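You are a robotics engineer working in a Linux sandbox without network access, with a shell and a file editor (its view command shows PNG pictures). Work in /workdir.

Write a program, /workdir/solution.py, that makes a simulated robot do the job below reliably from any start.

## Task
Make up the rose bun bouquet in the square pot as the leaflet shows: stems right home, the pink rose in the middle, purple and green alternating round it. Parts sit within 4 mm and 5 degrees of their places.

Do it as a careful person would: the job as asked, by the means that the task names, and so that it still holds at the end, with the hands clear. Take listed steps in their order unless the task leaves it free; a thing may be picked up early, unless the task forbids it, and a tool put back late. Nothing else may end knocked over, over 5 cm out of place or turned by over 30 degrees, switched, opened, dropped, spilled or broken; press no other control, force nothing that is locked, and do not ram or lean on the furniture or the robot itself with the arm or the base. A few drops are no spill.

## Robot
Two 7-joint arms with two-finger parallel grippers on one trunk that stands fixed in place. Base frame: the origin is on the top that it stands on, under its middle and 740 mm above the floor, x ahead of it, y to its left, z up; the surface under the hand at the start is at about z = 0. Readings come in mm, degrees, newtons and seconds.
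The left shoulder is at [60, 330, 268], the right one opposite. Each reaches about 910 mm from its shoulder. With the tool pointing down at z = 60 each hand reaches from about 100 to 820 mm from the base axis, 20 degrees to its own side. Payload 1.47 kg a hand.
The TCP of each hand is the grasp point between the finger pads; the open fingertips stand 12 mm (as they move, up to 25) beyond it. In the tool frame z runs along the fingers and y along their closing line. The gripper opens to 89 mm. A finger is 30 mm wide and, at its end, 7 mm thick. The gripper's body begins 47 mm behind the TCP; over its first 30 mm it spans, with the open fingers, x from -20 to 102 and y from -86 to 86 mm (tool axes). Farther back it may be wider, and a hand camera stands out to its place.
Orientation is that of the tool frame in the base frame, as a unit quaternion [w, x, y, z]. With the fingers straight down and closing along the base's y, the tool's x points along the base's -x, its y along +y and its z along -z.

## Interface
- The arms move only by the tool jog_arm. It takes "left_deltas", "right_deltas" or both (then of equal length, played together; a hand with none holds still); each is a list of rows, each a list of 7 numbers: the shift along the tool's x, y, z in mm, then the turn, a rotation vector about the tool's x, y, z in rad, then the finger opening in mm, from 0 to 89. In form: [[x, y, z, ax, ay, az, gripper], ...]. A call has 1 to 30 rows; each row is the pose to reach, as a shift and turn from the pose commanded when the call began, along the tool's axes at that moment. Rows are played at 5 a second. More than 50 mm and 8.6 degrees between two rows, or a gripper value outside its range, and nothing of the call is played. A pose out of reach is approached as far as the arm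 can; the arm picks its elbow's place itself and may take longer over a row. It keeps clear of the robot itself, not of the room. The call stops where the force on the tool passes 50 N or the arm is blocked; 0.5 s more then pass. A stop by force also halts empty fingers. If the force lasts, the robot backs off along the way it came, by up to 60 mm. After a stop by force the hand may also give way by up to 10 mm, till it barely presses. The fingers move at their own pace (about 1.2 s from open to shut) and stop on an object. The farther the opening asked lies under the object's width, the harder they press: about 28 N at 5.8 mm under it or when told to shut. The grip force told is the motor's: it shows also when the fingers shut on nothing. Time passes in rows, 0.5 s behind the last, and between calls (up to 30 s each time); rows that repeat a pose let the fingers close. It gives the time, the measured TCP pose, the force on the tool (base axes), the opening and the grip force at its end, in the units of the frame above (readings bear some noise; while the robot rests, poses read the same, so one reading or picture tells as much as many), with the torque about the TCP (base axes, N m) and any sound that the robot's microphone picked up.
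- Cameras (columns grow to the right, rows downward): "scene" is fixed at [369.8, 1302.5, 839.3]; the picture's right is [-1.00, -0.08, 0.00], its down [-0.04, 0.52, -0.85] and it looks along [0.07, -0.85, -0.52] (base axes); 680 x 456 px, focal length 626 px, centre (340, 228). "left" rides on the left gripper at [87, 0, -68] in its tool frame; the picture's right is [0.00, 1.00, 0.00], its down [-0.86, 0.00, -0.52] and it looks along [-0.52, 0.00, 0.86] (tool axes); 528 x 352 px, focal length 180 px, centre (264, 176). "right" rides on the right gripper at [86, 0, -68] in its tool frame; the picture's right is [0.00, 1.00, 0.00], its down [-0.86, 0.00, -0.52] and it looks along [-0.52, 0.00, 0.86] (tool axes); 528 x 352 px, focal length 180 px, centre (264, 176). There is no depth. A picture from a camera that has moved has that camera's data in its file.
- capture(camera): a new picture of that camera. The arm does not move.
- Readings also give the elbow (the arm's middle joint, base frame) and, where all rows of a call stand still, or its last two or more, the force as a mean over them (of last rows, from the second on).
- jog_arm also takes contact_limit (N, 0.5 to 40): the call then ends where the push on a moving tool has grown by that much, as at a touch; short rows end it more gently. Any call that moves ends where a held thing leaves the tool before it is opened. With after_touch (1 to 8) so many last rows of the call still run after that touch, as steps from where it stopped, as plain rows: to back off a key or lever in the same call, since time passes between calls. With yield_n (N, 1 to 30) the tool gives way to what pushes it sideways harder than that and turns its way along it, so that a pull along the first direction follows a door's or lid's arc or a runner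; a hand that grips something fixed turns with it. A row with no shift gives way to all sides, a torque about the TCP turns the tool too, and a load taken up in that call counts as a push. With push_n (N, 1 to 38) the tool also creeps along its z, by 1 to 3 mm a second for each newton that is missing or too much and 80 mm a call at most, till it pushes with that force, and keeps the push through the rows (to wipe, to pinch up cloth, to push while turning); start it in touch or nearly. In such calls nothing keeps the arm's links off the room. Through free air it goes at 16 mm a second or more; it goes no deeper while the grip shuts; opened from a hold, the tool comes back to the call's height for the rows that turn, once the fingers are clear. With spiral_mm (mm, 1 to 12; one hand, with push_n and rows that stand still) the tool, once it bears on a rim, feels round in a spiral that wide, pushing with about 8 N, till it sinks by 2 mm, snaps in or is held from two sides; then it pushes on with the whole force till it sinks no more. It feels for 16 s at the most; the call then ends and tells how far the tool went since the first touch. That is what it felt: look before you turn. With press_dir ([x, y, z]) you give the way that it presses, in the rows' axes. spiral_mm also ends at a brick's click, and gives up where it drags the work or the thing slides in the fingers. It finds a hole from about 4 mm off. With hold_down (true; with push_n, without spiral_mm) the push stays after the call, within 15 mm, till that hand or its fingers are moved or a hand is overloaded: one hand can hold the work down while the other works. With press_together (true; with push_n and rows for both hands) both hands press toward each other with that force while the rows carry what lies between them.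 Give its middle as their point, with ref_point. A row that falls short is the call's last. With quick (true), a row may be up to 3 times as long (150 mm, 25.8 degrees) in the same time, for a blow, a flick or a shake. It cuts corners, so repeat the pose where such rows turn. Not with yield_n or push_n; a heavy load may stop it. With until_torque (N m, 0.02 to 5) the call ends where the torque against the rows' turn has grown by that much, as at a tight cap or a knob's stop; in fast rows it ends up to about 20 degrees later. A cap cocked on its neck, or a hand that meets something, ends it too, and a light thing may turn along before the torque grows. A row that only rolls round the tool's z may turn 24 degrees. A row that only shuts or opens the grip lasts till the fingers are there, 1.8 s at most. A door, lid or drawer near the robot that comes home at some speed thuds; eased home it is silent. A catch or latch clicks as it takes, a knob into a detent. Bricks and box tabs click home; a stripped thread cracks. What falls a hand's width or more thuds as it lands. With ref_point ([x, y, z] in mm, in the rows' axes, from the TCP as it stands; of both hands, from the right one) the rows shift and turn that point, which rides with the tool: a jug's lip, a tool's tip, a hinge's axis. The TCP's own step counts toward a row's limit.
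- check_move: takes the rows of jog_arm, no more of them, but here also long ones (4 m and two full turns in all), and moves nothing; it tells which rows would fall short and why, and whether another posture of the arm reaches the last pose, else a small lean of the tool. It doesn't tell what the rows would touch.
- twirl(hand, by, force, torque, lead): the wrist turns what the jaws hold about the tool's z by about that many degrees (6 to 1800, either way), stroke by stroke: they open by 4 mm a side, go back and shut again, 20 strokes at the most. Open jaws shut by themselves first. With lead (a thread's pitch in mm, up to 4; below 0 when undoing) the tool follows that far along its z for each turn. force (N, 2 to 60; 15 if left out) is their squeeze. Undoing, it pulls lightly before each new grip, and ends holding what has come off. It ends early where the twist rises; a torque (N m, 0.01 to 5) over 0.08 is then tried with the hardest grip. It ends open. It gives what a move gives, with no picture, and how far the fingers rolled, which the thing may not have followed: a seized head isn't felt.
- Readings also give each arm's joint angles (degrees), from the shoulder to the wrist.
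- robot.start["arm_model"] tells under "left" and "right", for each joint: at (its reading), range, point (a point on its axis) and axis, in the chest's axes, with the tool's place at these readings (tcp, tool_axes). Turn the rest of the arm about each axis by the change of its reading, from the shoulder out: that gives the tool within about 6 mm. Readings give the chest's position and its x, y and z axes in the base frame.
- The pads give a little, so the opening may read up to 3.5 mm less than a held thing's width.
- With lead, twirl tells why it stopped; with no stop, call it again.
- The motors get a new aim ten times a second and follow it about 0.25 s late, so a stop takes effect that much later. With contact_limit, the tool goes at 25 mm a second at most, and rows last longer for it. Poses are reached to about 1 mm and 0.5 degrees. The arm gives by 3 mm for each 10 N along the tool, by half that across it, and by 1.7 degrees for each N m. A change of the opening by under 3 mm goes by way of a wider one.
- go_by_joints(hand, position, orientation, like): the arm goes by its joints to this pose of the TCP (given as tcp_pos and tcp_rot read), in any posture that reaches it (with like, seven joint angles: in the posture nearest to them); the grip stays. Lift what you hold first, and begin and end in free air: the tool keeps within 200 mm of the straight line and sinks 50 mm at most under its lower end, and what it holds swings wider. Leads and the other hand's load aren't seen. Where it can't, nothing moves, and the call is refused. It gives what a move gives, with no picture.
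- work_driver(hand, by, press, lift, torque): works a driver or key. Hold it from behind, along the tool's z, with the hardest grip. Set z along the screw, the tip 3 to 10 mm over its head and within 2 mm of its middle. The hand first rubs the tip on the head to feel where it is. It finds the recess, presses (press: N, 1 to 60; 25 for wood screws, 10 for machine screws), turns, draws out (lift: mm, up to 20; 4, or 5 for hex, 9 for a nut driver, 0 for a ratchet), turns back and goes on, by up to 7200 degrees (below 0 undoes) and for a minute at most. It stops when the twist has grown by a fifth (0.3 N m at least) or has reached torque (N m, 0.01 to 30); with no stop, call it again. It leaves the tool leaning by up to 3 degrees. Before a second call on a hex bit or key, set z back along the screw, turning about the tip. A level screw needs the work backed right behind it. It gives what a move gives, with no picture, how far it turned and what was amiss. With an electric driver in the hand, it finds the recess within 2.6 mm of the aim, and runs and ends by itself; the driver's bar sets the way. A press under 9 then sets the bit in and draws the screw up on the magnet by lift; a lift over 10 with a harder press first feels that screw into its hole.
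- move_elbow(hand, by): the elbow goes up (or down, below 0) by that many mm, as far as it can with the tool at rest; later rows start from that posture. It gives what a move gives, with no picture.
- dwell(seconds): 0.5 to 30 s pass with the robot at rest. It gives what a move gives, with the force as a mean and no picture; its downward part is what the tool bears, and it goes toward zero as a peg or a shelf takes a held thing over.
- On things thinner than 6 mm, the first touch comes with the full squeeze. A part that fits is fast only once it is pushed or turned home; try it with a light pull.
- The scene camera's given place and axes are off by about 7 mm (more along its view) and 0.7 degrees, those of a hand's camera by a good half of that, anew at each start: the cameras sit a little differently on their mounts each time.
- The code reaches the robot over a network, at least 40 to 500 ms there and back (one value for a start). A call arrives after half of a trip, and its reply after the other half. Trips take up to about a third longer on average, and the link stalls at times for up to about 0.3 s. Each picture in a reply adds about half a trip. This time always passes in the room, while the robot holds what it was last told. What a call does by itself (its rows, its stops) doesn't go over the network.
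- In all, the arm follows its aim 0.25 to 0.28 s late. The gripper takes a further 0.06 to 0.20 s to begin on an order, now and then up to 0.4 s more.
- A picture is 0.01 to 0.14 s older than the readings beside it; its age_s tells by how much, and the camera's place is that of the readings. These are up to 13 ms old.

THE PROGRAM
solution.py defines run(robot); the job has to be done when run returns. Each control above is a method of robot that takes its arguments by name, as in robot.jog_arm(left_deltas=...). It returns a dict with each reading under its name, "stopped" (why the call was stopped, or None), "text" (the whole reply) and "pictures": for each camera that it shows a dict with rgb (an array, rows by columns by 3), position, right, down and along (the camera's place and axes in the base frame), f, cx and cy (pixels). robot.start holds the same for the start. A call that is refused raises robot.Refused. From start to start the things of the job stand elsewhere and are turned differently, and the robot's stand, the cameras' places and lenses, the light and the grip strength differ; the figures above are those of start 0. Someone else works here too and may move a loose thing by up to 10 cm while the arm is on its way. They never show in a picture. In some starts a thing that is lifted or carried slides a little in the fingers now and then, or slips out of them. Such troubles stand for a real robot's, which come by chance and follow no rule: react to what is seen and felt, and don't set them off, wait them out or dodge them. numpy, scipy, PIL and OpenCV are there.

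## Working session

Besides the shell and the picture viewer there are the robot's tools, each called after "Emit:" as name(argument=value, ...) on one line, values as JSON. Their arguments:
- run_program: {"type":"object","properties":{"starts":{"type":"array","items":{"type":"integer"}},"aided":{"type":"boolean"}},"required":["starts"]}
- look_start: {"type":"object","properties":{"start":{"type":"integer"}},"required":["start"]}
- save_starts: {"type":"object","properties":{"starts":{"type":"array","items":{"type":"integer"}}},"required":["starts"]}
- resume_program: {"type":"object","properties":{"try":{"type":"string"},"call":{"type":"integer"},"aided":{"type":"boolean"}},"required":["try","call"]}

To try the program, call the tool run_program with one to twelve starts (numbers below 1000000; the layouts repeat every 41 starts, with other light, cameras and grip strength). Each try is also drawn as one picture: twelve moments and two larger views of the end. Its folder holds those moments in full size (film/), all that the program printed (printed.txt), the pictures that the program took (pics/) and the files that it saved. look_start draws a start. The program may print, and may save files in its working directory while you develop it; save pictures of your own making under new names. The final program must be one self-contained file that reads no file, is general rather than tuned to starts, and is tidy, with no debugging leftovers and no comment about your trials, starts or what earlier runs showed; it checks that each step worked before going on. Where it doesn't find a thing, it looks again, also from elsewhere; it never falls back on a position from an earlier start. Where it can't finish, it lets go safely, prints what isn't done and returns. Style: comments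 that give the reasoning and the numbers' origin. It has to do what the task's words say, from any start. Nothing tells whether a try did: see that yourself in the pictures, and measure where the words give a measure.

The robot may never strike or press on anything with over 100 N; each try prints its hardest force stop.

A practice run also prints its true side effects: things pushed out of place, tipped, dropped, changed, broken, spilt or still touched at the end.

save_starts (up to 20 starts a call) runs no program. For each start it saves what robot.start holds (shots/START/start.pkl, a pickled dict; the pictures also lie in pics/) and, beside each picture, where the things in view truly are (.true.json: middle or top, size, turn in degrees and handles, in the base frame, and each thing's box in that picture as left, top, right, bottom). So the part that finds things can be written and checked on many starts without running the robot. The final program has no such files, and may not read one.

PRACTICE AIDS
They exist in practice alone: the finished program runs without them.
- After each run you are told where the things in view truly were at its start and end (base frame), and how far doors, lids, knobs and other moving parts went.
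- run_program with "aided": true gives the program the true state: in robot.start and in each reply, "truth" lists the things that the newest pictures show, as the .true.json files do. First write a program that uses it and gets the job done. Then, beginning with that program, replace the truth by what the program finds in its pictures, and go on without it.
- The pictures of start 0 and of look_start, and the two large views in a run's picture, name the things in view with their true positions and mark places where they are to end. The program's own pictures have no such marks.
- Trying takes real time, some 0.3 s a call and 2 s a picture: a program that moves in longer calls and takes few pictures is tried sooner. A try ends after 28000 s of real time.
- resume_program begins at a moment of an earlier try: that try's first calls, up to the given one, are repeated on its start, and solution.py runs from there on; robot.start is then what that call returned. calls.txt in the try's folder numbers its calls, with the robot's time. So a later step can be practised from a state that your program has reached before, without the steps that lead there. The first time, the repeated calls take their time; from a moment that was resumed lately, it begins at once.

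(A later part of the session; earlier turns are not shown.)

```bash
cd /workdir && cat src/d_arm.py src/e_view.py
```

```text
# ------------------------------------------------------------------ the robot's body
# Sizes come from the data sheet and from pictures of one arm taken by the other.

OPEN = 89.0
MOST_LEAN = 50 * DEG  # further back than this, go_by_joints swings the elbow aside of its own accord
CAMERA = pose([86.5, 0, -67.5],
              Rotation.from_matrix(np.array([[0, 1, 0], [-0.856, 0, -0.517],
                                             [-0.517, 0, 0.856]]).T).as_matrix())

# The mast between the arms: foot, plate, leaning pole, head.
MAST = [Cylinder(pose(), 0, 75, 55), Box(pose([-20, 0, 85]), (95, 34, 20)),
        rod([-5, 0, 100], [-150, 0, 720], 24), Box(pose([-110, 0, 820]), (130, 90, 130))]
MAST_BALLS = np.vstack([chain([0, 0, 35], [0, 0, 60], 2, 55), chain([50, 0, 88], [-90, 0, 88], 5, 32),
                        chain([-5, 0, 100], [-150, 0, 720], 20, 26)])

# Balls on the left arm's links 1 to 6 with all joints at zero, from its foot; the right arm is
# its mirror image.
LINK_BALLS = [
    [(0, -10, 268, 62)],
    [(0, -82, 268, 56), (0, -85, 330, 50), (0, -72, 392, 54), (0, -8, 405, 58)],
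    [(3, 0, 470, 54), (30, 0, 525, 56), (52, -10, 561, 58)],
    [(52, 75, 561, 56), (20, 75, 615, 52), (-15, 62, 660, 54), (-25, 0, 675, 58)],
    [(-25, 0, 745, 52), (-25, 30, 800, 48), (-25, 62, 850, 44), (-25, 62, 904, 50)],
    [(-25, 0, 904, 52), (-65, 0, 893, 50), (-101, 0, 890, 52), (-101, 0, 945, 45)]]


def hand_balls(width):
    """The gripper at this opening, in its tool frame."""
    tip, inner = finger_tip(width), width / 2
    joint = np.array([inner + 10, tip - 46])
    knee = np.array([np.interp(width, [0, 50, OPEN], [46, 67, 80]),
                     np.interp(width, [0, 50, OPEN], [-42, -52, -67])])
    side = [(x, inner + 3.6, tip - back, 3.8) for x in (-12, -4, 4, 12)
            for back in (3.5, 11, 19, 27, 35)]
    side += [(x, inner + 7, tip, 0) for x in (-15, 15)] + [(x, inner, tip, 0) for x in (-15, 15)]
    side += [(x, inner + 9, tip - back, 5.5) for x in (-4, 4) for back in (16, 26, 36)]
    side += [(x, *joint, 10) for x in (-7, 7)] + [(0, *knee, 11), (0, *(joint + knee) / 2, 11)]
    side += [(x, y, -63, 18) for x in (-7, 18) for y in (12, 37)]
    side += [(2, 23, -90, 34), (0, 18, -125, 39), (0, 42, -163, 13)]
    middle = [(0, 0, -165, 42), (-44, 0, -90, 22), (-44, 0, -110, 22),
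              (94, 0, -82, 22), (70, 0, -101, 12), (50, 0, -114, 12)]
    return np.vstack([side, np.multiply(side, [1, -1, 1, 1]), middle])


class Arm:
    """Kinematics of one arm from the model in robot.start; all methods take stacks."""

    def __init__(self, start, hand):
        model, chest = start["arm_model"][hand], np.array(start["chest position"], float)
        self.low, self.high = np.radians(model["range"]).T
        self.points, self.axes = np.array(model["point"]) + chest, unit(model["axis"])
        self.tool = pose(model["tcp"] + chest,
                         Rotation.from_matrix(np.transpose(model["tool_axes"])).as_matrix())
        # Restate the model with all joints at zero, where LINK_BALLS are given.
        links = self.links(-np.radians([model["at"]]))[0]
        self.points = np.array([carry(T, p) for T, p in zip(links, self.points)])
        self.axes = np.array([T[:3, :3] @ a for T, a in zip(links, self.axes)])
        self.tool = links[6] @ self.tool
        self.foot = self.points[0] * [1, 1, 0]
        self.link_balls = [np.multiply(b, [1, np.sign(self.foot[1]), 1, 1]) + np.r_[self.foot, 0]
                           for b in LINK_BALLS]
        self.column = [Cylinder(pose(self.foot), 0, 250, 52), Cylinder(pose(self.foot), 0, 22, 68),
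                       Box(pose(self.foot + [-75, 0, 35]), (35, 35, 35))]
        self.column_balls = chain(self.foot + 20 * UP, self.foot + 230 * UP, 7, 52)
        # A table of elbow-up postures gives the numerical solver its first guesses.
        rng = np.random.default_rng(0)
        q = rng.uniform(self.low + 0.15, self.high - 0.15, (80000, 7))
        q[:, 1], q[:, 2] = rng.uniform(-1.3, 1.6, len(q)), rng.normal(0, 0.3, len(q))
        T = np.concatenate([self.forward(batch) for batch in np.split(q, 40)])
        useful = (T[:, 2, 3] > -50) & (T[:, 2, 3] < 600) & (T[:, 2, 2] < 0.5)
        self.guesses, self.guess_tree = q[useful], cKDTree(self.key(T[useful]))

    @staticmethod
    def key(T):
        return np.c_[T[:, :3, 3] - 200 * T[:, :3, 2], 200 * T[:, :3, 2], 120 * T[:, :3, 0]]

    def links(self, q):
        """(n, 7, 4, 4): how each link has moved from the model's posture."""
        T, out = np.eye(4), []
        for i, (axis, point) in enumerate(zip(self.axes, self.points)):
            K = np.cross(np.eye(3), axis)
            s, c = np.sin(q[:, i, None, None]), np.cos(q[:, i, None, None])
            R = np.eye(3) + s * K + (1 - c) * (K @ K)
            T = T @ pose(point - R @ point, R)
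            out.append(T)
        return np.stack(out, 1)

    def forward(self, q):
        return self.links(np.atleast_2d(q))[:, 6] @ self.tool

    def track(self, T, q, rounds=12):
        """Postures near q that reach the poses T, and which of them do."""
        q = np.array(q, float)
        live = np.arange(len(q))
        error = np.zeros(len(q))
        for k in range(rounds + 1):
            links = self.links(q[live])
            now = links[:, 6] @ self.tool
            # 300 mm of shift weigh as much as a radian of turn.
            e = np.c_[(T[live, :3, 3] - now[:, :3, 3]) / 300,
                      turn_of(T[live, :3, :3] @ now[:, :3, :3].swapaxes(1, 2))]
            error[live] = np.linalg.norm(e, axis=1)
            go_on = error[live] > 5e-4
            if k == rounds or not go_on.any():
                break
            live, links, now, e = live[go_on], links[go_on], now[go_on], e[go_on]
            axes = (links[..., :3, :3] @ self.axes[..., None])[..., 0]
            points = (links[..., :3, :3] @ self.points[..., None])[..., 0] + links[..., :3, 3]
            Jt = np.concatenate([np.cross(axes, now[:, None, :3, 3] - points) / 300, axes], 2)
            # A joint near its limit is left to rest; the spare seventh joint takes over.
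            ease = np.clip(self.margins(q[live]) / 0.3, 0.05, 1)[..., None]
            step = (ease * Jt @ np.linalg.solve(Jt.swapaxes(1, 2) @ (ease * Jt) + 0.001 * np.eye(6),
                                                e[..., None]))[..., 0]
            step *= np.minimum(1, 0.5 / np.abs(step).max(1))[:, None]
            q[live] = np.clip(q[live] + step, self.low + 0.07, self.high - 0.07)
        return q, error < 2e-3

    def margins(self, q):
        return np.minimum(q - self.low, self.high - q)

    def postures(self, T, tries=3):
        """Postures that reach the poses T: (index of the pose, posture) for each one found."""
        index = np.repeat(np.arange(len(T)), tries)
        if not len(T):
            return index, np.zeros((0, 7))
        nearest = self.guess_tree.query(self.key(T), tries)[1].ravel()
        q, ok = self.track(T[index], self.guesses[nearest], 18)
        return index[ok], q[ok]

    def in_reach(self, T):
        """A cheap test: the wrist's axis lies 247 mm behind the TCP, within 725 of the shoulder."""
        return dist(T[:, :3, 3] - 247 * T[:, :3, 2], self.points[0]) < 724

    def awkwardness(self, q):
        """Cost of a posture: turned or leant back, elbow aside, a joint near its limit, arm stretched, wrist flipped."""
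        tight = np.maximum(0.3 - self.margins(q), 0)
        return (5 * np.maximum(np.abs(q[:, 0]) - 1.6, 0) + 2 * np.maximum(np.abs(q[:, 2]) - 0.3, 0)
                + 20 * np.maximum(-q[:, 1] - 0.85 * MOST_LEAN, 0) + 8 * tight.sum(1)
                + 3 * np.maximum(0.9 - q[:, 3], 0) + 3 * np.clip(0.45 - q[:, 5], 0, 0.8))

    def balls(self, q):
        """(n, m, 4) balls of the links, from the shoulder out."""
        links = self.links(np.atleast_2d(q))
        return np.concatenate([carry_balls(links[:, i], b)
                               for i, b in enumerate(self.link_balls)], 1)

    def own_clearance(self, links, hand):
        """Of the hand (balls) and the forearm from this arm's own column and upper arm."""
        a, b = hand[..., :3], links[:, :8, :3]
        squares = (a ** 2).sum(2)[:, :, None] - 2 * a @ b.swapaxes(1, 2) + (b ** 2).sum(2)[:, None]
        # The housings' edges stand out of the balls by up to 8 mm.
        gaps = np.sqrt(squares.clip(0)) - hand[:, :, None, 3] - links[:, None, :8, 3] - 8
        return np.minimum(clearance(np.concatenate([links[:, 12:], hand], 1), self.column), gaps.min((1, 2)))


# ------------------------------------------------------------------ pictures

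def ramp(x, zero, one):
    return np.clip((x - zero) / (one - zero), 0, 1)


# Colours are told by a = ln(red / green) and b = ln(blue / green), which shading leaves alone.
# With the wood balanced to WOOD, white lies at (0.04, -0.11), the stems' green at (-0.57, -0.62),
# the green roses at (-0.15, -1.5), pink at (0.56, 0.02) and purple at (0.32, 0.42).
WOOD = np.array([0.27, -0.50])
LIKENESS = {
    "wood": lambda a, b, g: ramp(a - b, 0.38, 0.52) * ramp(a, 0.04, 0.12) * ramp(b, -0.14, -0.24)
    * ramp(g, 25, 40),
    "stem": lambda a, b, g: ramp(a, -0.05, -0.25) * ramp(b - 1.1 * a, -0.85, -0.55),
    "green": lambda a, b, g: ramp(b - 1.1 * a, -0.55, -0.9) * ramp(a, 0.12, 0.0),
    "pink": lambda a, b, g: ramp(a, 0.25, 0.42) * ramp(b, -0.3, -0.15) * ramp(a - b, 0.15, 0.32),
    "purple": lambda a, b, g: ramp(b, 0.05, 0.22) * ramp(a - b, 0.32, 0.15) * ramp(a, 0.03, 0.13),
    # Near the wood, purple turns reddish. This wider class finds its edges, but would not tell it from pink.
    "purplish": lambda a, b, g: ramp(b, -0.08, 0.1) * ramp(a - b, 0.55, 0.35) * ramp(a, 0.03, 0.13),
    # In the shade, white takes on some of the wood's colour.
    "white": lambda a, b, g: ramp(a - b, 0.7, 0.35) * ramp(a, -0.2, -0.08) * ramp(g, 15, 30),
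    # A wall's fine detail stays under 0.006 of its brightness; the patterned floor has over 0.018.
    "plain": lambda a, b, g: ramp(roughness(g), 0.014, 0.008),
    "dot": lambda a, b, g: ramp(g / cv2.medianBlur(g.astype(np.uint8), 9).clip(1), 0.9, 0.6)}


class Camera:
    """What is learnt about one camera: its colour cast and how it really sits on its mount."""

    def __init__(self, picture, tcp=None):
        a, b, g = chroma(picture["rgb"], (0, 0))
        wood = (a - b > 0.45) & (a > 0.05) & (g > 40) & (g < 200)
        self.cast = np.median([a[wood], b[wood]], axis=1) - WOOD if wood.sum() > 2000 else (0, 0)
        self.mount = np.eye(4)
        # A hand camera's told place is off by a steady few mm against the reading of the TCP.
        self.offset = np.zeros(3)
        if tcp is not None:
            self.offset = tcp - View(picture, self).tool[:3, 3]


def chroma(rgb, cast):
    r, g, b = cv2.split(cv2.GaussianBlur(rgb.astype(np.float32), (0, 0), 0.6) + 4)
    return np.log(r / g) - float(cast[0]), np.log(b / g) - float(cast[1]), g


def roughness(g):
    detail = np.abs(np.log(g / cv2.GaussianBlur(g, (0, 0), 2.5)))
    return cv2.medianBlur(np.minimum(1000 * detail, 255).astype(np.uint8), 21) / np.float32(1000)


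def sample(image, uv, how=cv2.INTER_LINEAR):
    """The image's values at pixel places uv (..., 2); zero outside it."""
    flat = np.clip(uv.reshape(-1, 2), -1e4, 1e4)
    rows = np.zeros((len(flat) // 256 + 1, 256, 2), np.float32)
    rows.reshape(-1, 2)[:len(flat)] = flat
    values = cv2.remap(image, rows, None, how)
    return values.reshape((-1,) + image.shape[2:])[:len(flat)].reshape(uv.shape[:-1] + image.shape[2:])


def hand_outline(width):
    """Convex pieces of the gripper that its own camera sees, in the tool frame."""
    def block(x, y, z):
        return np.array(np.meshgrid(x, y, z)).reshape(3, -1).T

    tip, inner = finger_tip(width), width / 2
    side = [block((-16, 16), (inner, inner + 7), (tip - 42, tip)),
            block((-10, 10), (inner, inner + 14), (tip - 42, tip - 11)),
            np.vstack([block((-16, 16), (inner + 2, inner + 19), (tip - 38,)),
                       block((-16, 16), (0.6 * inner - 8, inner + 55), (-55,))])]
    return side + [p * [1, -1, 1] for p in side] + [block((-24, 36), (-55, 55), (-75, -46))]


class View:
    """One picture with its camera.

    gripper: convex pieces of the hand that carries the camera, and of its load, in the tool frame.
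    body: balls of the rest of the robot that may be in the way.
    """

    def __init__(self, picture, camera, gripper=(), body=()):
        axes = np.column_stack([picture["right"], picture["down"], picture["along"]])
        self.told = pose(picture["position"] + camera.offset, Rotation.from_matrix(axes).as_matrix())
        self.tool = self.told @ inverse(CAMERA)
        self.picture, self.rgb = picture, picture["rgb"]
        self.camera, self.gripper, self.body = camera, gripper, body
        # Pixel centres lie on whole numbers, half a pixel off the given centre's count.
        self.f, self.centre = picture["f"], np.array([picture["cx"], picture["cy"]]) - 0.5
        self.maps, self.drawn_for = {}, None

    @property
    def T(self):
        return self.told @ self.camera.mount

    @property
    def eye(self):
        return self.T[:3, 3]

    def local(self, points):
        T = self.T
        return (points - T[:3, 3]) @ T[:3, :3]

    def project(self, points):
        p = self.local(points)
        return p[..., :2] / np.maximum(p[..., 2:], 1e-3) * self.f + self.centre

    def on_level(self, uv, z=0.0):
        """Where the rays through the pixels uv meet the level plane at height z."""
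        T = self.T
        rays = np.c_[(uv - self.centre) / self.f, np.ones(len(uv))] @ T[:3, :3].T
        return T[:3, 3] + rays * (z - T[2, 3]) / np.minimum(rays[:, 2:], -1e-3)

    def like(self, colour):
        """0 to 1 for each pixel: how much it looks like that colour."""
        if colour not in self.maps:
            self.maps[colour] = np.uint8(255 * LIKENESS[colour](*chroma(self.rgb, self.camera.cast)))
        return self.maps[colour] / np.float32(255)

    def sight(self):
        """For each pixel, how far one sees before the robot is in the way; 0 on the own gripper."""
        if self.drawn_for is not self.camera.mount:
            far = np.full(self.rgb.shape[:2], 5000, np.float32)
            for ball in sorted(self.body, key=lambda ball: -dist(ball[:3], self.eye)):
                rim = carry(pose(ball[:3], frame(ball[:3] - self.eye)), ring(1.05 * ball[3], 0, 12))
                if self.local(rim)[:, 2].max() > 20:
                    fill(far, self.project(rim), dist(ball[:3], self.eye))
            for piece in self.gripper:
                fill(far, self.project(carry(self.tool, piece)), 0)
            self.far = cv2.erode(far, np.ones((5, 5), np.uint8), borderValue=0)
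            self.drawn_for = self.camera.mount
        return self.far

    def sees(self, points):
        """Which points are in the picture and not behind the robot."""
        return sample(self.sight(), self.project(points), cv2.INTER_NEAREST) > dist(points, self.eye)


def fill(image, uv, value):
    hull = cv2.convexHull(np.clip(uv * 8, -2e5, 2e5).astype(np.int32))
    cv2.fillConvexPoly(image, hull, value, shift=3)


def table_matches(views, cell=1.5):
    """Pixel pairs (view, uv, view, uv) that show the same spot of the table's grain.

    The pictures are laid flat on the table first, so that their patches look alike.
    """
    eyes = np.array([v.eye for v in views])
    low = eyes[:, :2].min(0) - 400
    size = tuple(((eyes[:, :2].max(0) + 400 - low) / cell).astype(int).tolist())

    def on_top(uv):
        return np.c_[low + cell * uv, np.zeros(len(uv))]

    flat = []
    for v in views:
        foot, radius = (v.eye[:2] - low) / cell, 1.37 * v.eye[2] / cell  # out to 54 degrees from the plumb line
        spots = foot + ring(50, 0, 4)[:, :2] + 100 * v.T[:2, 2]
        warp = cv2.getPerspectiveTransform(np.float32(v.project(on_top(spots))), np.float32(spots))
        grey = cv2.warpPerspective(np.log(v.rgb[..., 1] + np.float32(8)), warp, size, flags=cv2.INTER_CUBIC)
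        grain = cv2.GaussianBlur(grey, (0, 0), 1) - cv2.GaussianBlur(grey, (0, 0), 5)
        wood = np.uint8((v.like("wood") > 0.3) & (v.sight() > 4000))
        wood = cv2.warpPerspective(wood, warp, size, flags=cv2.INTER_NEAREST)
        wood &= cv2.circle(0 * wood, foot.astype(int).tolist(), int(radius), 1, -1)
        flat.append((np.uint8(np.clip(128 + 500 * grain, 0, 255)), cv2.erode(wood, np.ones((25, 25), np.uint8))))
    pairs = []
    for i, (image, wood) in enumerate(flat):
        for j, (other, other_wood) in enumerate(flat[:i]):
            if not (wood & other_wood).any():
                continue
            a = cv2.goodFeaturesToTrack(image, 120, 0.05, 12, mask=wood & other_wood, blockSize=15)
            if a is None:
                continue
            b, found, unlike = cv2.calcOpticalFlowPyrLK(image, other, a, None, winSize=(25, 25),
                                                        maxLevel=2)
            good = (found[:, 0] == 1) & (unlike[:, 0] < 16)
            if good.sum() >= 4:
                a, b = on_top(a[good, 0]), on_top(b[good, 0])
                pairs.append((views[i], views[i].project(a), views[j], views[j].project(b)))
    return pairs


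def calibrate(views):
    """Find how the hand cameras sit on their mounts: the table's grain must agree in all views.

    Returns the number of spots that agree within 0.6 mm for each camera.
    """
    cameras = list(dict.fromkeys(v.camera for v in views))
    x = np.concatenate([np.r_[c.mount[:3, 3], 300 * turn_of(c.mount[:3, :3])] for c in cameras])

    def misfit(x):
        for camera, m in zip(cameras, x.reshape(-1, 6)):
            camera.mount = pose(m[:3], turn(m[3:] / 300))
        # The last terms hold weakly to the told place, which is good to some 4 mm.
        return np.concatenate([(v.on_level(a) - w.on_level(b))[:, :2].ravel()
                               for v, a, w, b in pairs] + [x / 20])

    for scale in (2.0, 0.4):
        pairs = table_matches(views)
        x = least_squares(misfit, x, loss="cauchy", f_scale=scale, max_nfev=25).x
        misfit(x)
    return {c: sum((dist(v.on_level(a), w.on_level(b)) < 0.6).sum()
                   for v, a, w, b in pairs if c in (v.camera, w.camera)) for c in cameras}


# ------------------------------------------------------------------ fitting a shape to pictures

def outline(view, pieces, alike, blockers):
    """Points on the outline of a union of convex pieces: places, pixels and outward normals.

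    Left out are points against other pieces of the same colour (alike), and those behind the
    robot or behind one of the solids (blockers).
    """
    painted = np.zeros(view.rgb.shape[:2], np.uint8)
    found = [(np.zeros((0, 3)), np.zeros((0, 2)), np.zeros((0, 2)))]
    for i, piece in enumerate(pieces + alike):
        if view.local(piece)[:, 2].min() < 15:
            continue
        uv = view.project(piece)
        fill(painted, uv, 1)
        if i >= len(pieces) or np.ptp(uv, axis=0).max() > 1500:
            continue
        order = cv2.convexHull(uv.astype(np.float32), returnPoints=False)[:, 0]
        following = np.roll(order, -1)
        sides = uv[following] - uv[order]
        lengths = np.linalg.norm(sides, axis=1)
        at = np.arange(1.0, lengths.sum(), 2.0)
        k = np.searchsorted(np.cumsum(lengths), at)
        back = ((np.cumsum(lengths)[k] - at) / lengths[k])[:, None]
        places = back * piece[order[k]] + (1 - back) * piece[following[k]]
        found.append((places, view.project(places), unit(sides[k, ::-1] * [1, -1])))
    places, uv, normals = (np.concatenate(column) for column in zip(*found))
    keep = view.sees(places)
    for out in (2, 3.5):
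        keep &= sample(painted, uv + out * normals, cv2.INTER_NEAREST) == 0
    places, uv, normals = places[keep], uv[keep], normals[keep]
    steps = np.geomspace(2, 130, 14)[:, None]
    rays = places[:, None] + steps * unit(view.eye - places)[:, None]
    keep = clearance(np.dstack([rays, np.zeros(rays.shape[:2])]), blockers, 1) > 0
    return places[keep], uv[keep], normals[keep]


def find_edges(view, colour, uv, normals, reach):
    """How far out along each normal (pixels) the colour ends, and whether it clearly does."""
    steps = np.arange(-reach - 4, reach + 4.01, 0.5)
    lines = uv[:, None] + steps[:, None] * normals[:, None]
    like = sample(view.like("purplish" if colour == "purple" else colour), lines)
    drop = ndimage.correlate1d(like, [1, 1, 1, 0, 0, 0, -1, -1, -1], axis=1, mode="nearest") / 3
    best = 8 + (drop - 0.25 * np.abs(steps) / (reach + 1))[:, 8:-8].argmax(1)
    rows = np.arange(len(uv))[:, None]
    clear = (drop[rows[:, 0], best] > 0.35) & (sample(view.sight(), lines)[rows[:, 0], best + 2] > 0)
    # Likeness is not linear in a blurred edge; the steepest change of the raw colour is.
    # Brightness counts less than hue there, since the wood's grain is mostly brightness.
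    rgb = sample(view.rgb.astype(np.float32), lines)
    rgb -= 0.6 * rgb.mean(2, keepdims=True)
    change = rgb[rows[:, 0], best + 4] - rgb[rows[:, 0], best - 2]
    slope = np.gradient((rgb * change[:, None]).sum(2), axis=1)
    peak = best - 2 + slope[rows, best[:, None] + np.arange(-2, 4)].argmax(1)
    window = peak[:, None] + np.arange(-2, 3)
    weight = np.maximum(slope[rows, window] - 0.4 * slope[rows, peak[:, None]], 1e-9)
    return (weight * steps[window]).sum(1) / weight.sum(1), clear


# A fitted pose, how many points of the outline are in sight, and the share of them that lie on an edge.
Fit = namedtuple("Fit", "T seen share")


def fit(views, part, slack, axes, reaches, alike=(), blockers=()):
    """Move the part till its outline lies on its colour's edges in all the views.

    slack: how far its middle may be expected to shift (mm) and turn, along the given axes.
    reaches: how many pixels to search for the edges, round by round.
    """
    prior = T = pose(part.centre, axes)
    within = inverse(T) @ part.T
    stiffness = np.diag(1 / np.square(slack))
    for reach in reaches:
        rows, gaps, strays, total = [], [], [], 0
        pieces = [carry(T @ within, piece) for piece in part.shape]
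        for view in views:
            places, uv, normals = outline(view, pieces, list(alike), blockers)
            total += len(uv)
            if not len(uv):
                continue
            stray = part.roughness * view.f / dist(view.eye, T[:3, 3])  # in pixels
            gap, clear = find_edges(view, part.colour, uv, normals, reach + round(stray))
            p, n = view.local(places[clear]), normals[clear]
            pull = np.c_[n, -(n * p[:, :2]).sum(1) / p[:, 2]] * view.f / p[:, 2:]
            pull = pull @ view.T[:3, :3].T @ T[:3, :3]
            rows.append(np.c_[pull, np.cross(carry(inverse(T), places[clear]), pull)])
            gaps.append(gap[clear])
            strays.append(np.full(clear.sum(), stray))
        if sum(map(len, gaps)) < 8:
            return Fit(part.T, total, 0.0)
        J, gap, stray = map(np.concatenate, (rows, gaps, strays))
        off = inverse(T) @ prior
        off = np.r_[off[:3, 3], turn_of(off[:3, :3])]
        step = np.zeros(6)
        for scale in np.geomspace(reach, max(reach / 4, 0.5), 5):
            # Neighbouring points err alike, so it takes several to count as one reading.
            weight = 1 / (1 + ((gap - J @ step) / (scale + 3 * stray)) ** 2) ** 2 / (2 + 4 * stray ** 2)
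            step = np.linalg.solve(J.T * weight @ J + stiffness,
                                   J.T @ (weight * gap) + stiffness @ off)
        T = T @ pose(step[:3], turn(step[3:]))
    return Fit(T @ within, total, (np.abs(gap - J @ step) < 1.2 + stray).sum() / total)
```

```bash
cd /workdir && cat src/f_find.py src/g_stock.py
```

```text
# ------------------------------------------------------------------ finding the table

FLOOR_DEPTH = 740.0


def batches(count, size):
    """Slices that keep the arrays of a large computation small."""
    return [slice(start, start + size) for start in range(0, count, size)]


def plan_grid(low, high, cell, z=0.0):
    """Points of a level grid, rows along y and columns along x."""
    return np.dstack(np.meshgrid(np.arange(low[0], high[0], cell), np.arange(low[1], high[1], cell), z))


def votes(views, colours, points, blur=0.0, without=(), screen=None):
    """For each point, its mean likeness to the colours in the views that see it.

    Near views count more. Also tells how many views see each point.
    without: convex pieces whose colour is left out; screen: a box that may be in the way.
    """
    flat = points.reshape(-1, 3)
    total = np.zeros((len(flat), len(colours)), np.float32)
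    weights, seen = np.zeros((2, len(flat)), np.float32)
    for view in views:
        like = np.dstack([view.like(colour) for colour in colours])
        for piece in without:
            if view.local(piece)[:, 2].min() > 15:
                fill(like, view.project(piece), 0)
        like = cv2.GaussianBlur(like, (0, 0), blur).reshape(like.shape) if blur else like
        for batch in batches(len(flat), 30000):
            uv, far = view.project(flat[batch]), dist(flat[batch], view.eye)
            sees = sample(view.sight(), uv, cv2.INTER_NEAREST) > far
            if screen:
                sees &= ~screen.hides(flat[batch], view.eye)
            weight = sees * np.minimum(1, (550 / far) ** 2)
            total[batch] += weight[:, None] * sample(like, uv)
            weights[batch] += weight
            seen[batch] += sees
    return [values.reshape(points.shape[:-1]) for values in (*total.T / np.maximum(weights, 1e-6), seen)]


def find_table(views, feet):
    """The table's corners, and a wall along each edge where something plain is seen instead of the floor."""
    grid = plan_grid((-900, -1400), (1600, 1400), 8)
    wood, seen = votes(views, ["wood"], grid)
    labels, _ = ndimage.label(ndimage.binary_opening((wood > 0.5) & (seen >= 2), iterations=2))
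    sizes = np.bincount(labels.ravel())
    # Things on the table may cut its picture in pieces; each large piece belongs to it.
    top = (labels > 0) & (sizes[labels] > 0.1 * sizes[1:].max(initial=0))
    if top.sum() < 2000:
        raise Trouble("the table is not to be seen")
    corners = np.c_[cv2.boxPoints(cv2.minAreaRect(grid[top][:, :2].astype(np.float32))), np.zeros(4)]
    walls = []
    for a, b in zip(corners, np.roll(corners, -1, 0)):
        out = unit((a + b) / 2 - corners.mean(0))
        beyond = np.linspace(a, b, 60)[3:-3, None] + np.arange(40, 300, 20)[:, None] * out
        plain, beside = [], []
        for view in views:
            seen = beyond[view.sees(beyond)]
            plain += list(sample(view.like("plain"), view.project(seen)))
            # The rays that tell most are those that would reach the floor close beside this edge.
            floor = seen + (seen - view.eye) * FLOOR_DEPTH / view.eye[2] - (a + b) / 2
            beside += list((np.abs(floor @ unit(b - a)) < dist(a, b) / 2 + 200) & (floor @ out < 1300))
        plain = np.compress(beside, plain) if sum(beside) >= 50 else plain
        if len(plain) < 50 or np.mean(plain) > 0.06:
            # A wall cannot stand within the 155 mm that a shoulder sweeps.
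            walls.append(Convex([-out], [-max(out @ a - 10, (feet @ out).max() + 155)]))
    return corners, walls


def on_table(corners, points, margin):
    sides = unit(corners[[1, 3]] - corners[0])
    half = dist(corners[[1, 3]], corners[0]) / 2
    return (np.abs((points - corners.mean(0)) @ sides.T) < half - margin).all(-1)


# ------------------------------------------------------------------ finding things on it

def oblong(half_x, half_y, x0=0.0, y0=0.0):
    return lambda x, y: (np.abs(x - x0) < half_x) & (np.abs(y - y0) < half_y)


def border(half_x, half_y, width):
    return lambda x, y: oblong(half_x + width, half_y + width)(x, y) & ~oblong(half_x, half_y)(x, y)


def filled(colour, z, half_x, half_y, weight, width=16):
    return [(colour, z, oblong(half_x, half_y), weight), (colour, z, border(half_x, half_y, width), -weight)]


# How the rectangular things look from above: (colour, height, area, weight of its mean likeness).
POT_LOOK = (filled("wood", 80, 50, 50, -1) + [("white", 80, oblong(50, 50), 0.5),
                                              ("purple", 42, border(42, 42, 10), 2)])
BOARD_LOOK = filled("wood", 8, *BOARD_HALF[:2], -1) + [("white", 8, oblong(*BOARD_HALF[:2]), 0.5)]


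def leaflet_edges(z):
    """At this height, the wood is seen past the card's sides, but not through it."""
    y = z * np.tan(LEAFLET_LEAN) - LEAFLET_HALF[1]
    return [("wood", z, oblong(9, 4, side * (LEAFLET_HALF[0] + out), y), weight)
            for side in (-1, 1) for out, weight in ((9, 0.3), (-9, -0.6))]


LEAFLET_LOOK = ([("wood", 0, oblong(*LEAFLET_HALF[:2]), -2), ("wood", 0, oblong(210, 10, 0, -106), 1)]
                + [area for z in (20, 70, 120, 170) for area in leaflet_edges(z)])


def locate(views, look, low, high, cell, angles, corners):
    """Where, between low and high, a thing with that look fits best."""
    maps = {}
    for colour, z, _, _ in look:
        if (colour, z) not in maps:
            grid = plan_grid(low - 240, high + 240, cell, z)
            like, seen = votes(views, [colour], grid)
            # What is unseen or off the table speaks neither for a thing nor against it.
            known = (seen > 1) & on_table(corners, grid, 0)
            maps[colour, z] = np.where(known, like, 0.5 * (colour == "wood")).astype(np.float32)
    half = cell * (235 // cell)
    offsets = plan_grid((-half, -half), (half + 1, half + 1), cell)
    inside = ((grid >= low) & (grid <= high))[..., :2].all(2)
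    best = (None, -np.inf)
    for angle in angles:
        x, y, _ = np.moveaxis(offsets @ turn(angle * UP), 2, 0)
        kernels = dict.fromkeys(maps, 0)
        for colour, z, area, weight in look:
            kernels[colour, z] += weight * area(x, y) / max(area(x, y).sum(), 1)
        score = np.where(inside, sum(cv2.filter2D(maps[key], -1, kernels[key]) for key in maps), -9)
        if score.max() > best[1]:
            best = pose(grid.reshape(-1, 3)[score.argmax()] * [1, 1, 0], turn(angle * UP)), score.max()
    return best[0]


def find_rectangle(views, look, symmetry, corners):
    """Search the whole table coarsely, then finely round the best place."""
    T = locate(views, look, corners.min(0), corners.max(0), 6, np.radians(range(0, symmetry, 4)), corners)
    angles = np.arctan2(T[1, 0], T[0, 0]) + np.radians(np.arange(-15, 16))
    return locate(views, look, T[:3, 3] - 60, T[:3, 3] + 60, 2, angles, corners)


def find_rack(views, corners):
    """It is of the table's wood; what gives it away is the row of four dark holes in its top."""
    cell = 2
    grid = plan_grid(corners.min(0), corners.max(0), cell, 2 * RACK_HALF[2])
    dark, seen = votes(views, ["dot"], grid)
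    dark *= (seen > 1) & on_table(corners, grid, 0)
    # Unlike a dark line, a hole (8 mm wide) is darker than all that lies 10 mm from it.
    around = np.abs(np.hypot(*np.mgrid[-5:6, -5:6]) - 5) < 0.6
    spot = dark - ndimage.maximum_filter(dark, footprint=around)
    peaks = spot == ndimage.maximum_filter(spot, 7)
    holes = grid[peaks][np.argsort(-spot[peaks])[:100]] * [1, 1, 0]
    # Each of the darkest spots is tried as an inner hole, with the row running any way.
    T = (pose(holes)[:, None] @ spins(0.5) @ pose([RACK_PITCH / 2, 0, 0])).reshape(-1, 4, 4)
    row = carry(T, np.outer(np.arange(-1.5, 2) * RACK_PITCH, [1, 0, 0]))
    depth = sample(ndimage.uniform_filter(ndimage.maximum_filter(spot, 3), 3).astype(np.float32), (row - grid[0, 0])[..., :2] / cell)
    return T[np.sqrt(depth.clip(0)).sum(1).argmax()]


ROSE_COLOURS = ("green", "purple", "pink")
COLOURS = ("stem",) + ROSE_COLOURS


def colour_cells(views, colours, corners, without=()):
    """The cells of a 10 mm grid over the table, and how full each is of each colour."""
    grid = plan_grid(corners.min(0), corners.max(0), 10)
    cells = np.float32(grid + np.arange(10, 330, 10)[:, None, None, None] * UP)
    inside = np.broadcast_to(on_table(corners, grid, 0), cells.shape[:3])
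    volumes = np.zeros((len(colours) + 1,) + inside.shape, np.float32)
    volumes[:, inside] = votes(views, colours, cells[inside], without=without)
    return cells, ndimage.uniform_filter(volumes[:-1] * (volumes[-1] >= 3), (1, 2, 3, 3))


def blobs(cells, volume):
    """Where a colour is densest. First come those that stand alone, unlike the leaves of a plant."""
    peaks = (volume == ndimage.maximum_filter(volume, 5)) & (volume > 0.55)
    alone = volume - ndimage.uniform_filter(volume, 11, mode="nearest")
    return cells[peaks][np.argsort(-alone[peaks])]


def directions(n):
    """n directions spread evenly over the sphere."""
    z = np.linspace(1, -1, n)
    return heading(np.arange(n) * np.pi * (3 - 5 ** 0.5)) * np.sqrt(1 - z ** 2)[:, None] + np.outer(z, UP)


def densest(views, colour, near):
    """The middle of the blob of that colour near a point."""
    steps = np.arange(-28, 29, 4.0)
    cube = near + np.stack(np.meshgrid(steps, steps, steps), -1)
    weight = votes(views, [colour], cube)[0] ** 4 * (dist(cube, near) < 29) * (cube[..., 2] > 0) + 1e-9
    return (cube * weight[..., None]).sum((0, 1, 2)) / weight.sum()


def stalk_guesses(views, blob, rim, known, rack):
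    """Likely poses of a stem or holder that has its cup near the blob.

    Its cup and rod must lie on green other than that of the known pieces, and the air round the rod must not.
    """
    low = np.r_[blob[:2] - rim - 20, 0]
    cells = np.moveaxis(np.mgrid[:rim / 2 + 10, :rim / 2 + 10, :(blob[2] + rim) / 4 + 5], 0, -1) * 4 + low
    volume = votes(views, ["stem"], cells, 0.7, known, rack)[0]
    cup = np.vstack([ring(22, 4, 10), ring(16, -5, 5)])
    stalk = np.outer(np.linspace(-28, 22 - rim, 10), UP)
    points = np.vstack([cup, stalk, ring(16, -45, 6), ring(16, -75, 6)])
    weights = np.repeat([1.5 / len(cup), 1 / len(stalk), -0.05], [len(cup), len(stalk), 12])
    shifts = np.mgrid[-4:5, -4:5, -4:5].reshape(3, -1).T * 5.0
    at = blob + shifts[np.linalg.norm(shifts, axis=1) < 21]
    # The ways to rest: the axis, and between which heights the lower end then is. It stands (on the
    # table or in the rack), stands on its cup, lies, or leans on something.
    ways = [(UP[None], -5, 50), (-UP[None], rim - 5, rim + 13), (spins(3)[:, :3, :3] @ Stem.rests[0][:3, 2], -1, 7),
            (directions(1000), -4, 10), (directions(600), 10, 50)]
    guesses = []
    for axes, lowest, highest in ways:
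        end = at[:, None, 2] - (rim - 9) * axes[:, 2]
        k, n = np.nonzero((end > lowest) & (end < highest))
        turned, score = points @ frame(axes).swapaxes(1, 2), np.zeros(len(k))
        for batch in batches(len(k), 3000):
            index = np.rint((at[k[batch], None] + turned[n[batch]] - low) / 4).astype(int)
            score[batch] = volume[tuple(index.clip(0, np.subtract(volume.shape, 1)).T)].T @ weights
        if score.max(initial=0) > 1:
            guesses.append(pose(at[k[score.argmax()]], frame(axes[n[score.argmax()]])) @ pose((9 - rim) * UP))
    return guesses


def turned_by_leaves(views, T):
    """The holder's pose, turned about its axis so that its leaves lie on green."""
    turned = T @ spins(3)[:30]
    return turned[votes(views, ["stem"], carry(turned, Holder.leaf_points))[0].mean(1).argmax()]


def clutter(cells):
    """Obstacles from heaps of green cells (the plant, the ball of twine), each down to the table."""
    columns, column = np.unique(cells[:, :2], axis=0, return_inverse=True)
    tree = cKDTree(columns)
    count, heap = connected_components(tree.sparse_distance_matrix(tree, 25))
    heap = heap[column.ravel()]
    solids = []
    for points in (cells[heap == k] for k in range(count) if (heap == k).sum() >= 10):
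        points = np.unique(np.vstack([points * (1, 1, share) for share in np.linspace(0, 1, 9)]) // 20, axis=0)
        # Thin outer leaves do not fill a cell, so the balls are made larger than the cells.
        solids.append(Balls(np.c_[20 * points + 10, np.full(len(points), 26)]))
    return solids


# ------------------------------------------------------------------ what is where

# How far a part may be expected to shift and turn from where it is thought to be: along the base's
# axes if it stands in the room, along the tool's if it is held.
ANY_WAY = (6, 6, 6, 0.2, 0.2, 0.2)
SLIDING = (6, 6, 0.3, 0.005, 0.005, 0.15)
IN_FINGERS = (8, 0.7, 8, 0.05, 0.3, 0.05)
# A part that is where it is thought to be has over half its outline on edges; by chance, a third is.
GOOD_SHARE = 0.45
TABLE = Convex([UP], [0])
KIT = {"pot": 1, "holder": 1, "stem": 4, "green rose": 2, "purple rose": 2, "pink rose": 1}


def near(views, part):
    return [view for view in views if dist(view.eye, part.centre) < 800]


class Stock:
    """The things on the table, as a set of views shows them."""

    def __init__(self, views, corners, feet):
        self.corners, self.parts = corners, []
        leaflet, rack = find_rectangle(views, LEAFLET_LOOK, 360, corners), find_rack(views, corners)
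        self.board = find_rectangle(views, BOARD_LOOK, 180, corners)
        self.rack = Box(rack @ pose(20 * UP), np.add(RACK_HALF, (2, 1, 0)))
        self.fixtures = [leaflet_solid(leaflet, 8), Box(self.board @ pose(4 * UP), BOARD_HALF), self.rack]
        cells, (stem_green, *rose_colours) = colour_cells(views, COLOURS, corners)
        cups = [densest(views, "stem", p) for p in self.unexplained(blobs(cells, stem_green)[:20])]
        if not self.find_bouquet(views, cups + [densest(views, "pink", p) for p in blobs(cells, rose_colours[2])[:3]]):
            self.find_holder(views, cups)
            self.adopt(views, [Pot(find_rectangle(views, POT_LOOK, 90, corners))], SLIDING)
        self.collect(views, "stem", blobs(cells, stem_green)[:30],
                     lambda p: [Stem(T) for T in stalk_guesses(views, p, STEM_LENGTH, self.pieces(), self.rack)], 0.57)
        for colour, volume in zip(ROSE_COLOURS, rose_colours):
            self.collect(views, colour + " rose", blobs(cells, volume)[:6],
                         lambda p: [Rose(pose(densest(views, colour, p) - Rose.middle * UP), colour)], 0.8)
        cells = cells[colour_cells(views, ["stem"], corners, self.pieces())[1][0] > 0.5]
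        # What is seen from one side only is smeared along the line of sight, but nothing stands where a shoulder sweeps.
        shoulders = [Cylinder(pose(foot), 185, 450, 160) for foot in feet]
        self.fixtures += clutter(cells[gaps_at(cells, self.solids() + shoulders) > 15])

    def named(self, name):
        return [part for part in self.parts if part.name == name]

    def missing(self):
        return [name for name, count in KIT.items() if len(self.named(name)) < count]

    @property
    def holder(self):
        return next(iter(self.named("holder")), None)

    @property
    def begun(self):
        return bool(self.holder) and self.holder.seat is not None

    def taken(self, seat):
        """The part that is fitted there (a pose in the holder's frame), or None."""
        return next((part for part in self.parts if part.seat is not None
                     and dist(part.seat[:3, 3], seat[:3, 3]) < 10), None)

    def solids(self, *but):
        return self.fixtures + [solid for part in self.parts if part not in but for solid in part.solids()]

    def pieces(self, *but):
        return [piece for part in self.parts if part not in but for piece in part.pieces()]

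    def over_board(self, points):
        """How far within the board's edge the points lie, seen from above."""
        return (BOARD_HALF[:2] - np.abs(carry(inverse(self.board), points)[..., :2])).min(-1)

    def fit(self, part, views, slack, axes=np.eye(3), reaches=(10, 6, 3, 2, 2), T=None, held=False):
        """Fit a part to the views, starting from where it is thought to be, or else from T."""
        alike = [piece for other in self.parts if other is not part and other.colour == part.colour
                 for piece in other.pieces()]
        if part.roughness:
            # A rose is nearly round, and its outline says little about how it is turned.
            slack = np.minimum(slack, (9, 9, 9, 0.03, 0.03, 0.03))
        start = part if T is None else part.moved_to(T)
        return fit(views, start, slack, axes, reaches, alike, [] if held else self.solids(part))

    def rose_credit(self, rose, views):
        """What speaks for a rose's pose besides its outline, in the units of a fit's share.

        It rests on what is under it, and shows its creases where its crown is: they darken about a fifth of that.
        """
        def creases(points, unseen):
            points = carry(rose.T, points)
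            dark = [value for view in views for value in sample(view.like("dot"), view.project(
                points[view.sees(points) & (angle_between(view.eye - points, points - rose.centre) < 60 * DEG)]))]
            return min(np.mean(dark), 0.2) if len(dark) >= 15 else unseen

        height = rose.pieces()[0][:, 2].min() - self.floor_under(rose)
        resting = 0.015 * (10 - min(abs(height), 10)) if height < 20 else 0.15
        return resting + creases(rose.crown, 0.08) - creases(rose.smooth, 0)

    def best_fit(self, guesses, views, slack, reaches):
        """The guess that fits the views best, moved to its fitted pose; None if none fits well.

        The likelier guesses come first, and a later one has to be clearly better.
        """
        best, found = GOOD_SHARE, None
        for part in guesses:
            result = self.fit(part, near(views, part), slack, reaches=reaches)
            # Only what stands in the rack's holes can be partly inside it.
            sunk = clearance(carry_balls(result.T, part.balls)[None], [TABLE] + self.fixtures[1:3])[0] < -5
            if result.share > best and result.seen > 70 and not (sunk and result.T[2, 2] < 0.98):
                best, found = result.share + 0.02, part.moved_to(result.T)
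                found.share = result.share
        return found

    def adopt(self, views, guesses, slack):
        found = self.best_fit(guesses, views, slack, (4, 3, 2, 2))
        if found:
            self.parts.append(found)
        return found

    def unexplained(self, points):
        """Those of the points that belong to nothing in stock, as it grows."""
        return (p for p in points if gaps_at(p[None], self.fixtures[:1])[0] > 0 and
                gaps_at(p[None], [s for part in self.parts for s in part.solids()])[0] > 4)

    def find_holder(self, views, cups):
        """It stands on the table; failing that, it lies or leans anyhow."""
        upright = [pose([*cup[:2], 0]) for cup in cups if abs(cup[2] - HOLDER_TOP + 9) < 15]
        if not self.adopt(views, [Holder(turned_by_leaves(views, T)) for T in upright], SLIDING):
            self.adopt(views, [Holder(turned_by_leaves(views, T)) for cup in cups
                               for T in stalk_guesses(views, cup, HOLDER_TOP, [], self.rack)], ANY_WAY)

    def find_bouquet(self, views, tops):
        """Whether the holder stands in the pot under one of these points; if so, note all that is fitted."""
        best, found = GOOD_SHARE, []
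        for top in (top for top in tops if abs(top[2] - POT_FLOOR - HOLDER_TOP) < 22):
            T = turned_by_leaves(views, pose([*top[:2], POT_FLOOR]))
            # The stems' cups, halfway between the leaves, may have been taken for leaves.
            for T in (T, T @ pose(R=turn(45 * DEG * UP))):
                self.assemble(views, T)
                result = self.fit(self.holder, near(views, self.holder), SLIDING, reaches=(4, 3, 2, 2))
                if result.share > best and result.seen > 70:
                    self.put_at(self.holder, result.T)
                    self.assemble(views, self.holder.T)
                    best, found = result.share, self.parts
        self.parts = found
        return bool(found)

    def assemble(self, views, T):
        """Take stock of a bouquet with its holder at T: which sockets have stems, and which cups roses."""
        def add(part, seat):
            self.parts.append(part)
            self.seat(part, seat)

        self.parts, rose_seats = [], [ON_TOP]
        add(Holder(T), np.eye(4))
        add(Pot(None), inverse(IN_POT))
        for seat in STEM_SEATS:
            cup = carry(T @ seat, ring(16, STEM_LENGTH - 7, 8))
            if np.sum(votes(views, COLOURS, cup)[:-1], 0).mean() > 0.8:
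                add(Stem(None), seat)
                rose_seats.append(seat @ IN_CUP)
        for seat in rose_seats:
            likeness = np.mean(votes(views, ROSE_COLOURS, carry(T @ seat, ring(8, 24, 6)))[:-1], 1)
            if likeness.max() > 0.6:
                add(Rose(None, ROSE_COLOURS[likeness.argmax()]), seat)

    def collect(self, views, name, places, guesses, sure):
        """Find the parts of that name at the places, where guesses(place) tells how one might lie.

        Some other thing of their colour may fit passably, so the search goes on till enough of them
        have a sure share, and the best are kept.
        """
        for place in self.unexplained(places):
            if sum(part.share > sure for part in self.named(name)) < KIT[name]:
                self.adopt(views, guesses(place), ANY_WAY)
        for part in sorted(self.named(name), key=lambda part: -part.share)[KIT[name]:]:
            self.parts.remove(part)

    def ready(self, part):
        """Whether it can be taken as it is to go into its place; a rose must stand flat for that.

        A rose's base is 36 mm across; with its middle just off the board, it leans on the edge.
        """
        return not isinstance(part, Rose) or (part.tilt < 20 * DEG and not -24 < self.over_board(part.centre) < 4)

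    def floor_under(self, part):
        return 2 * BOARD_HALF[2] * (self.over_board(part.centre) > 0)

    def free_spots(self, part, room):
        """Places on the table or the board with that much room round them, the roomiest first."""
        spots = plan_grid(self.corners.min(0), self.corners.max(0), 25).reshape(-1, 3)
        on_board = (self.over_board(spots) > 30) & isinstance(part, Rose)
        spots[on_board, 2] = 2 * BOARD_HALF[2]
        solids = MAST + [solid for solid in self.solids(part) if solid is not self.fixtures[1]]
        gap = np.min([gaps_at(spots + z * UP, solids, 160) for z in (20, 80)], 0)
        gap = np.where(on_board, gap, np.minimum(gap, -self.over_board(spots)))
        order = np.argsort(-gap - 200 * on_board)
        return spots[order[(gap[order] > room) & on_table(self.corners, spots[order], 100)]]

    def seat(self, part, seat):
        """Note that the part is fitted, with that pose in the holder's frame."""
        part.seat, part.T = seat, self.holder.T @ seat

    def unseat(self, part, T):
        """Note that the part is loose again, and with it whatever sits on it."""
        if isinstance(part, Holder):
            loose = self.parts
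        else:
            loose = [part, self.taken(part.seat @ IN_CUP) if isinstance(part, Stem) else None]
        for other in filter(None, loose):
            other.seat = None
        part.T = T

    def keep_off(self, part):
        """Someone has moved the part: till it is found, it may be anywhere within 100 mm."""
        height = HOLDER_TOP + 80 if part.seat is not None else carry(part.T, part.marks)[:, 2].max()
        self.fixtures.append(Cylinder(pose(part.centre * [1, 1, 0]), 0, height, 170))

    def put_at(self, part, T):
        """Note a part's pose; the holder takes along what is fitted to it."""
        part.T = T
        if isinstance(part, Stem):
            part.T = pose(T[:3, 3], frame(T[:3, 2]))
        if isinstance(part, (Pot, Holder)) and part.tilt < 2 * DEG:
            floor = POT_FLOOR * (T[2, 3] > POT_FLOOR / 2)
            if abs(T[2, 3] - floor) < 2:
                part.T = pose([*part.centre[:2], floor], frame(UP, T[:3, 0]))
        if isinstance(part, Rose) and part.seat is None and self.ready(part):
            floor = self.floor_under(part)
            if abs(T[2, 3] - floor) < 7:
                part.T = pose([*part.centre[:2], floor])
        if isinstance(part, Holder):
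            for other in self.parts:
                if other.seat is not None:
                    self.seat(other, other.seat)
```

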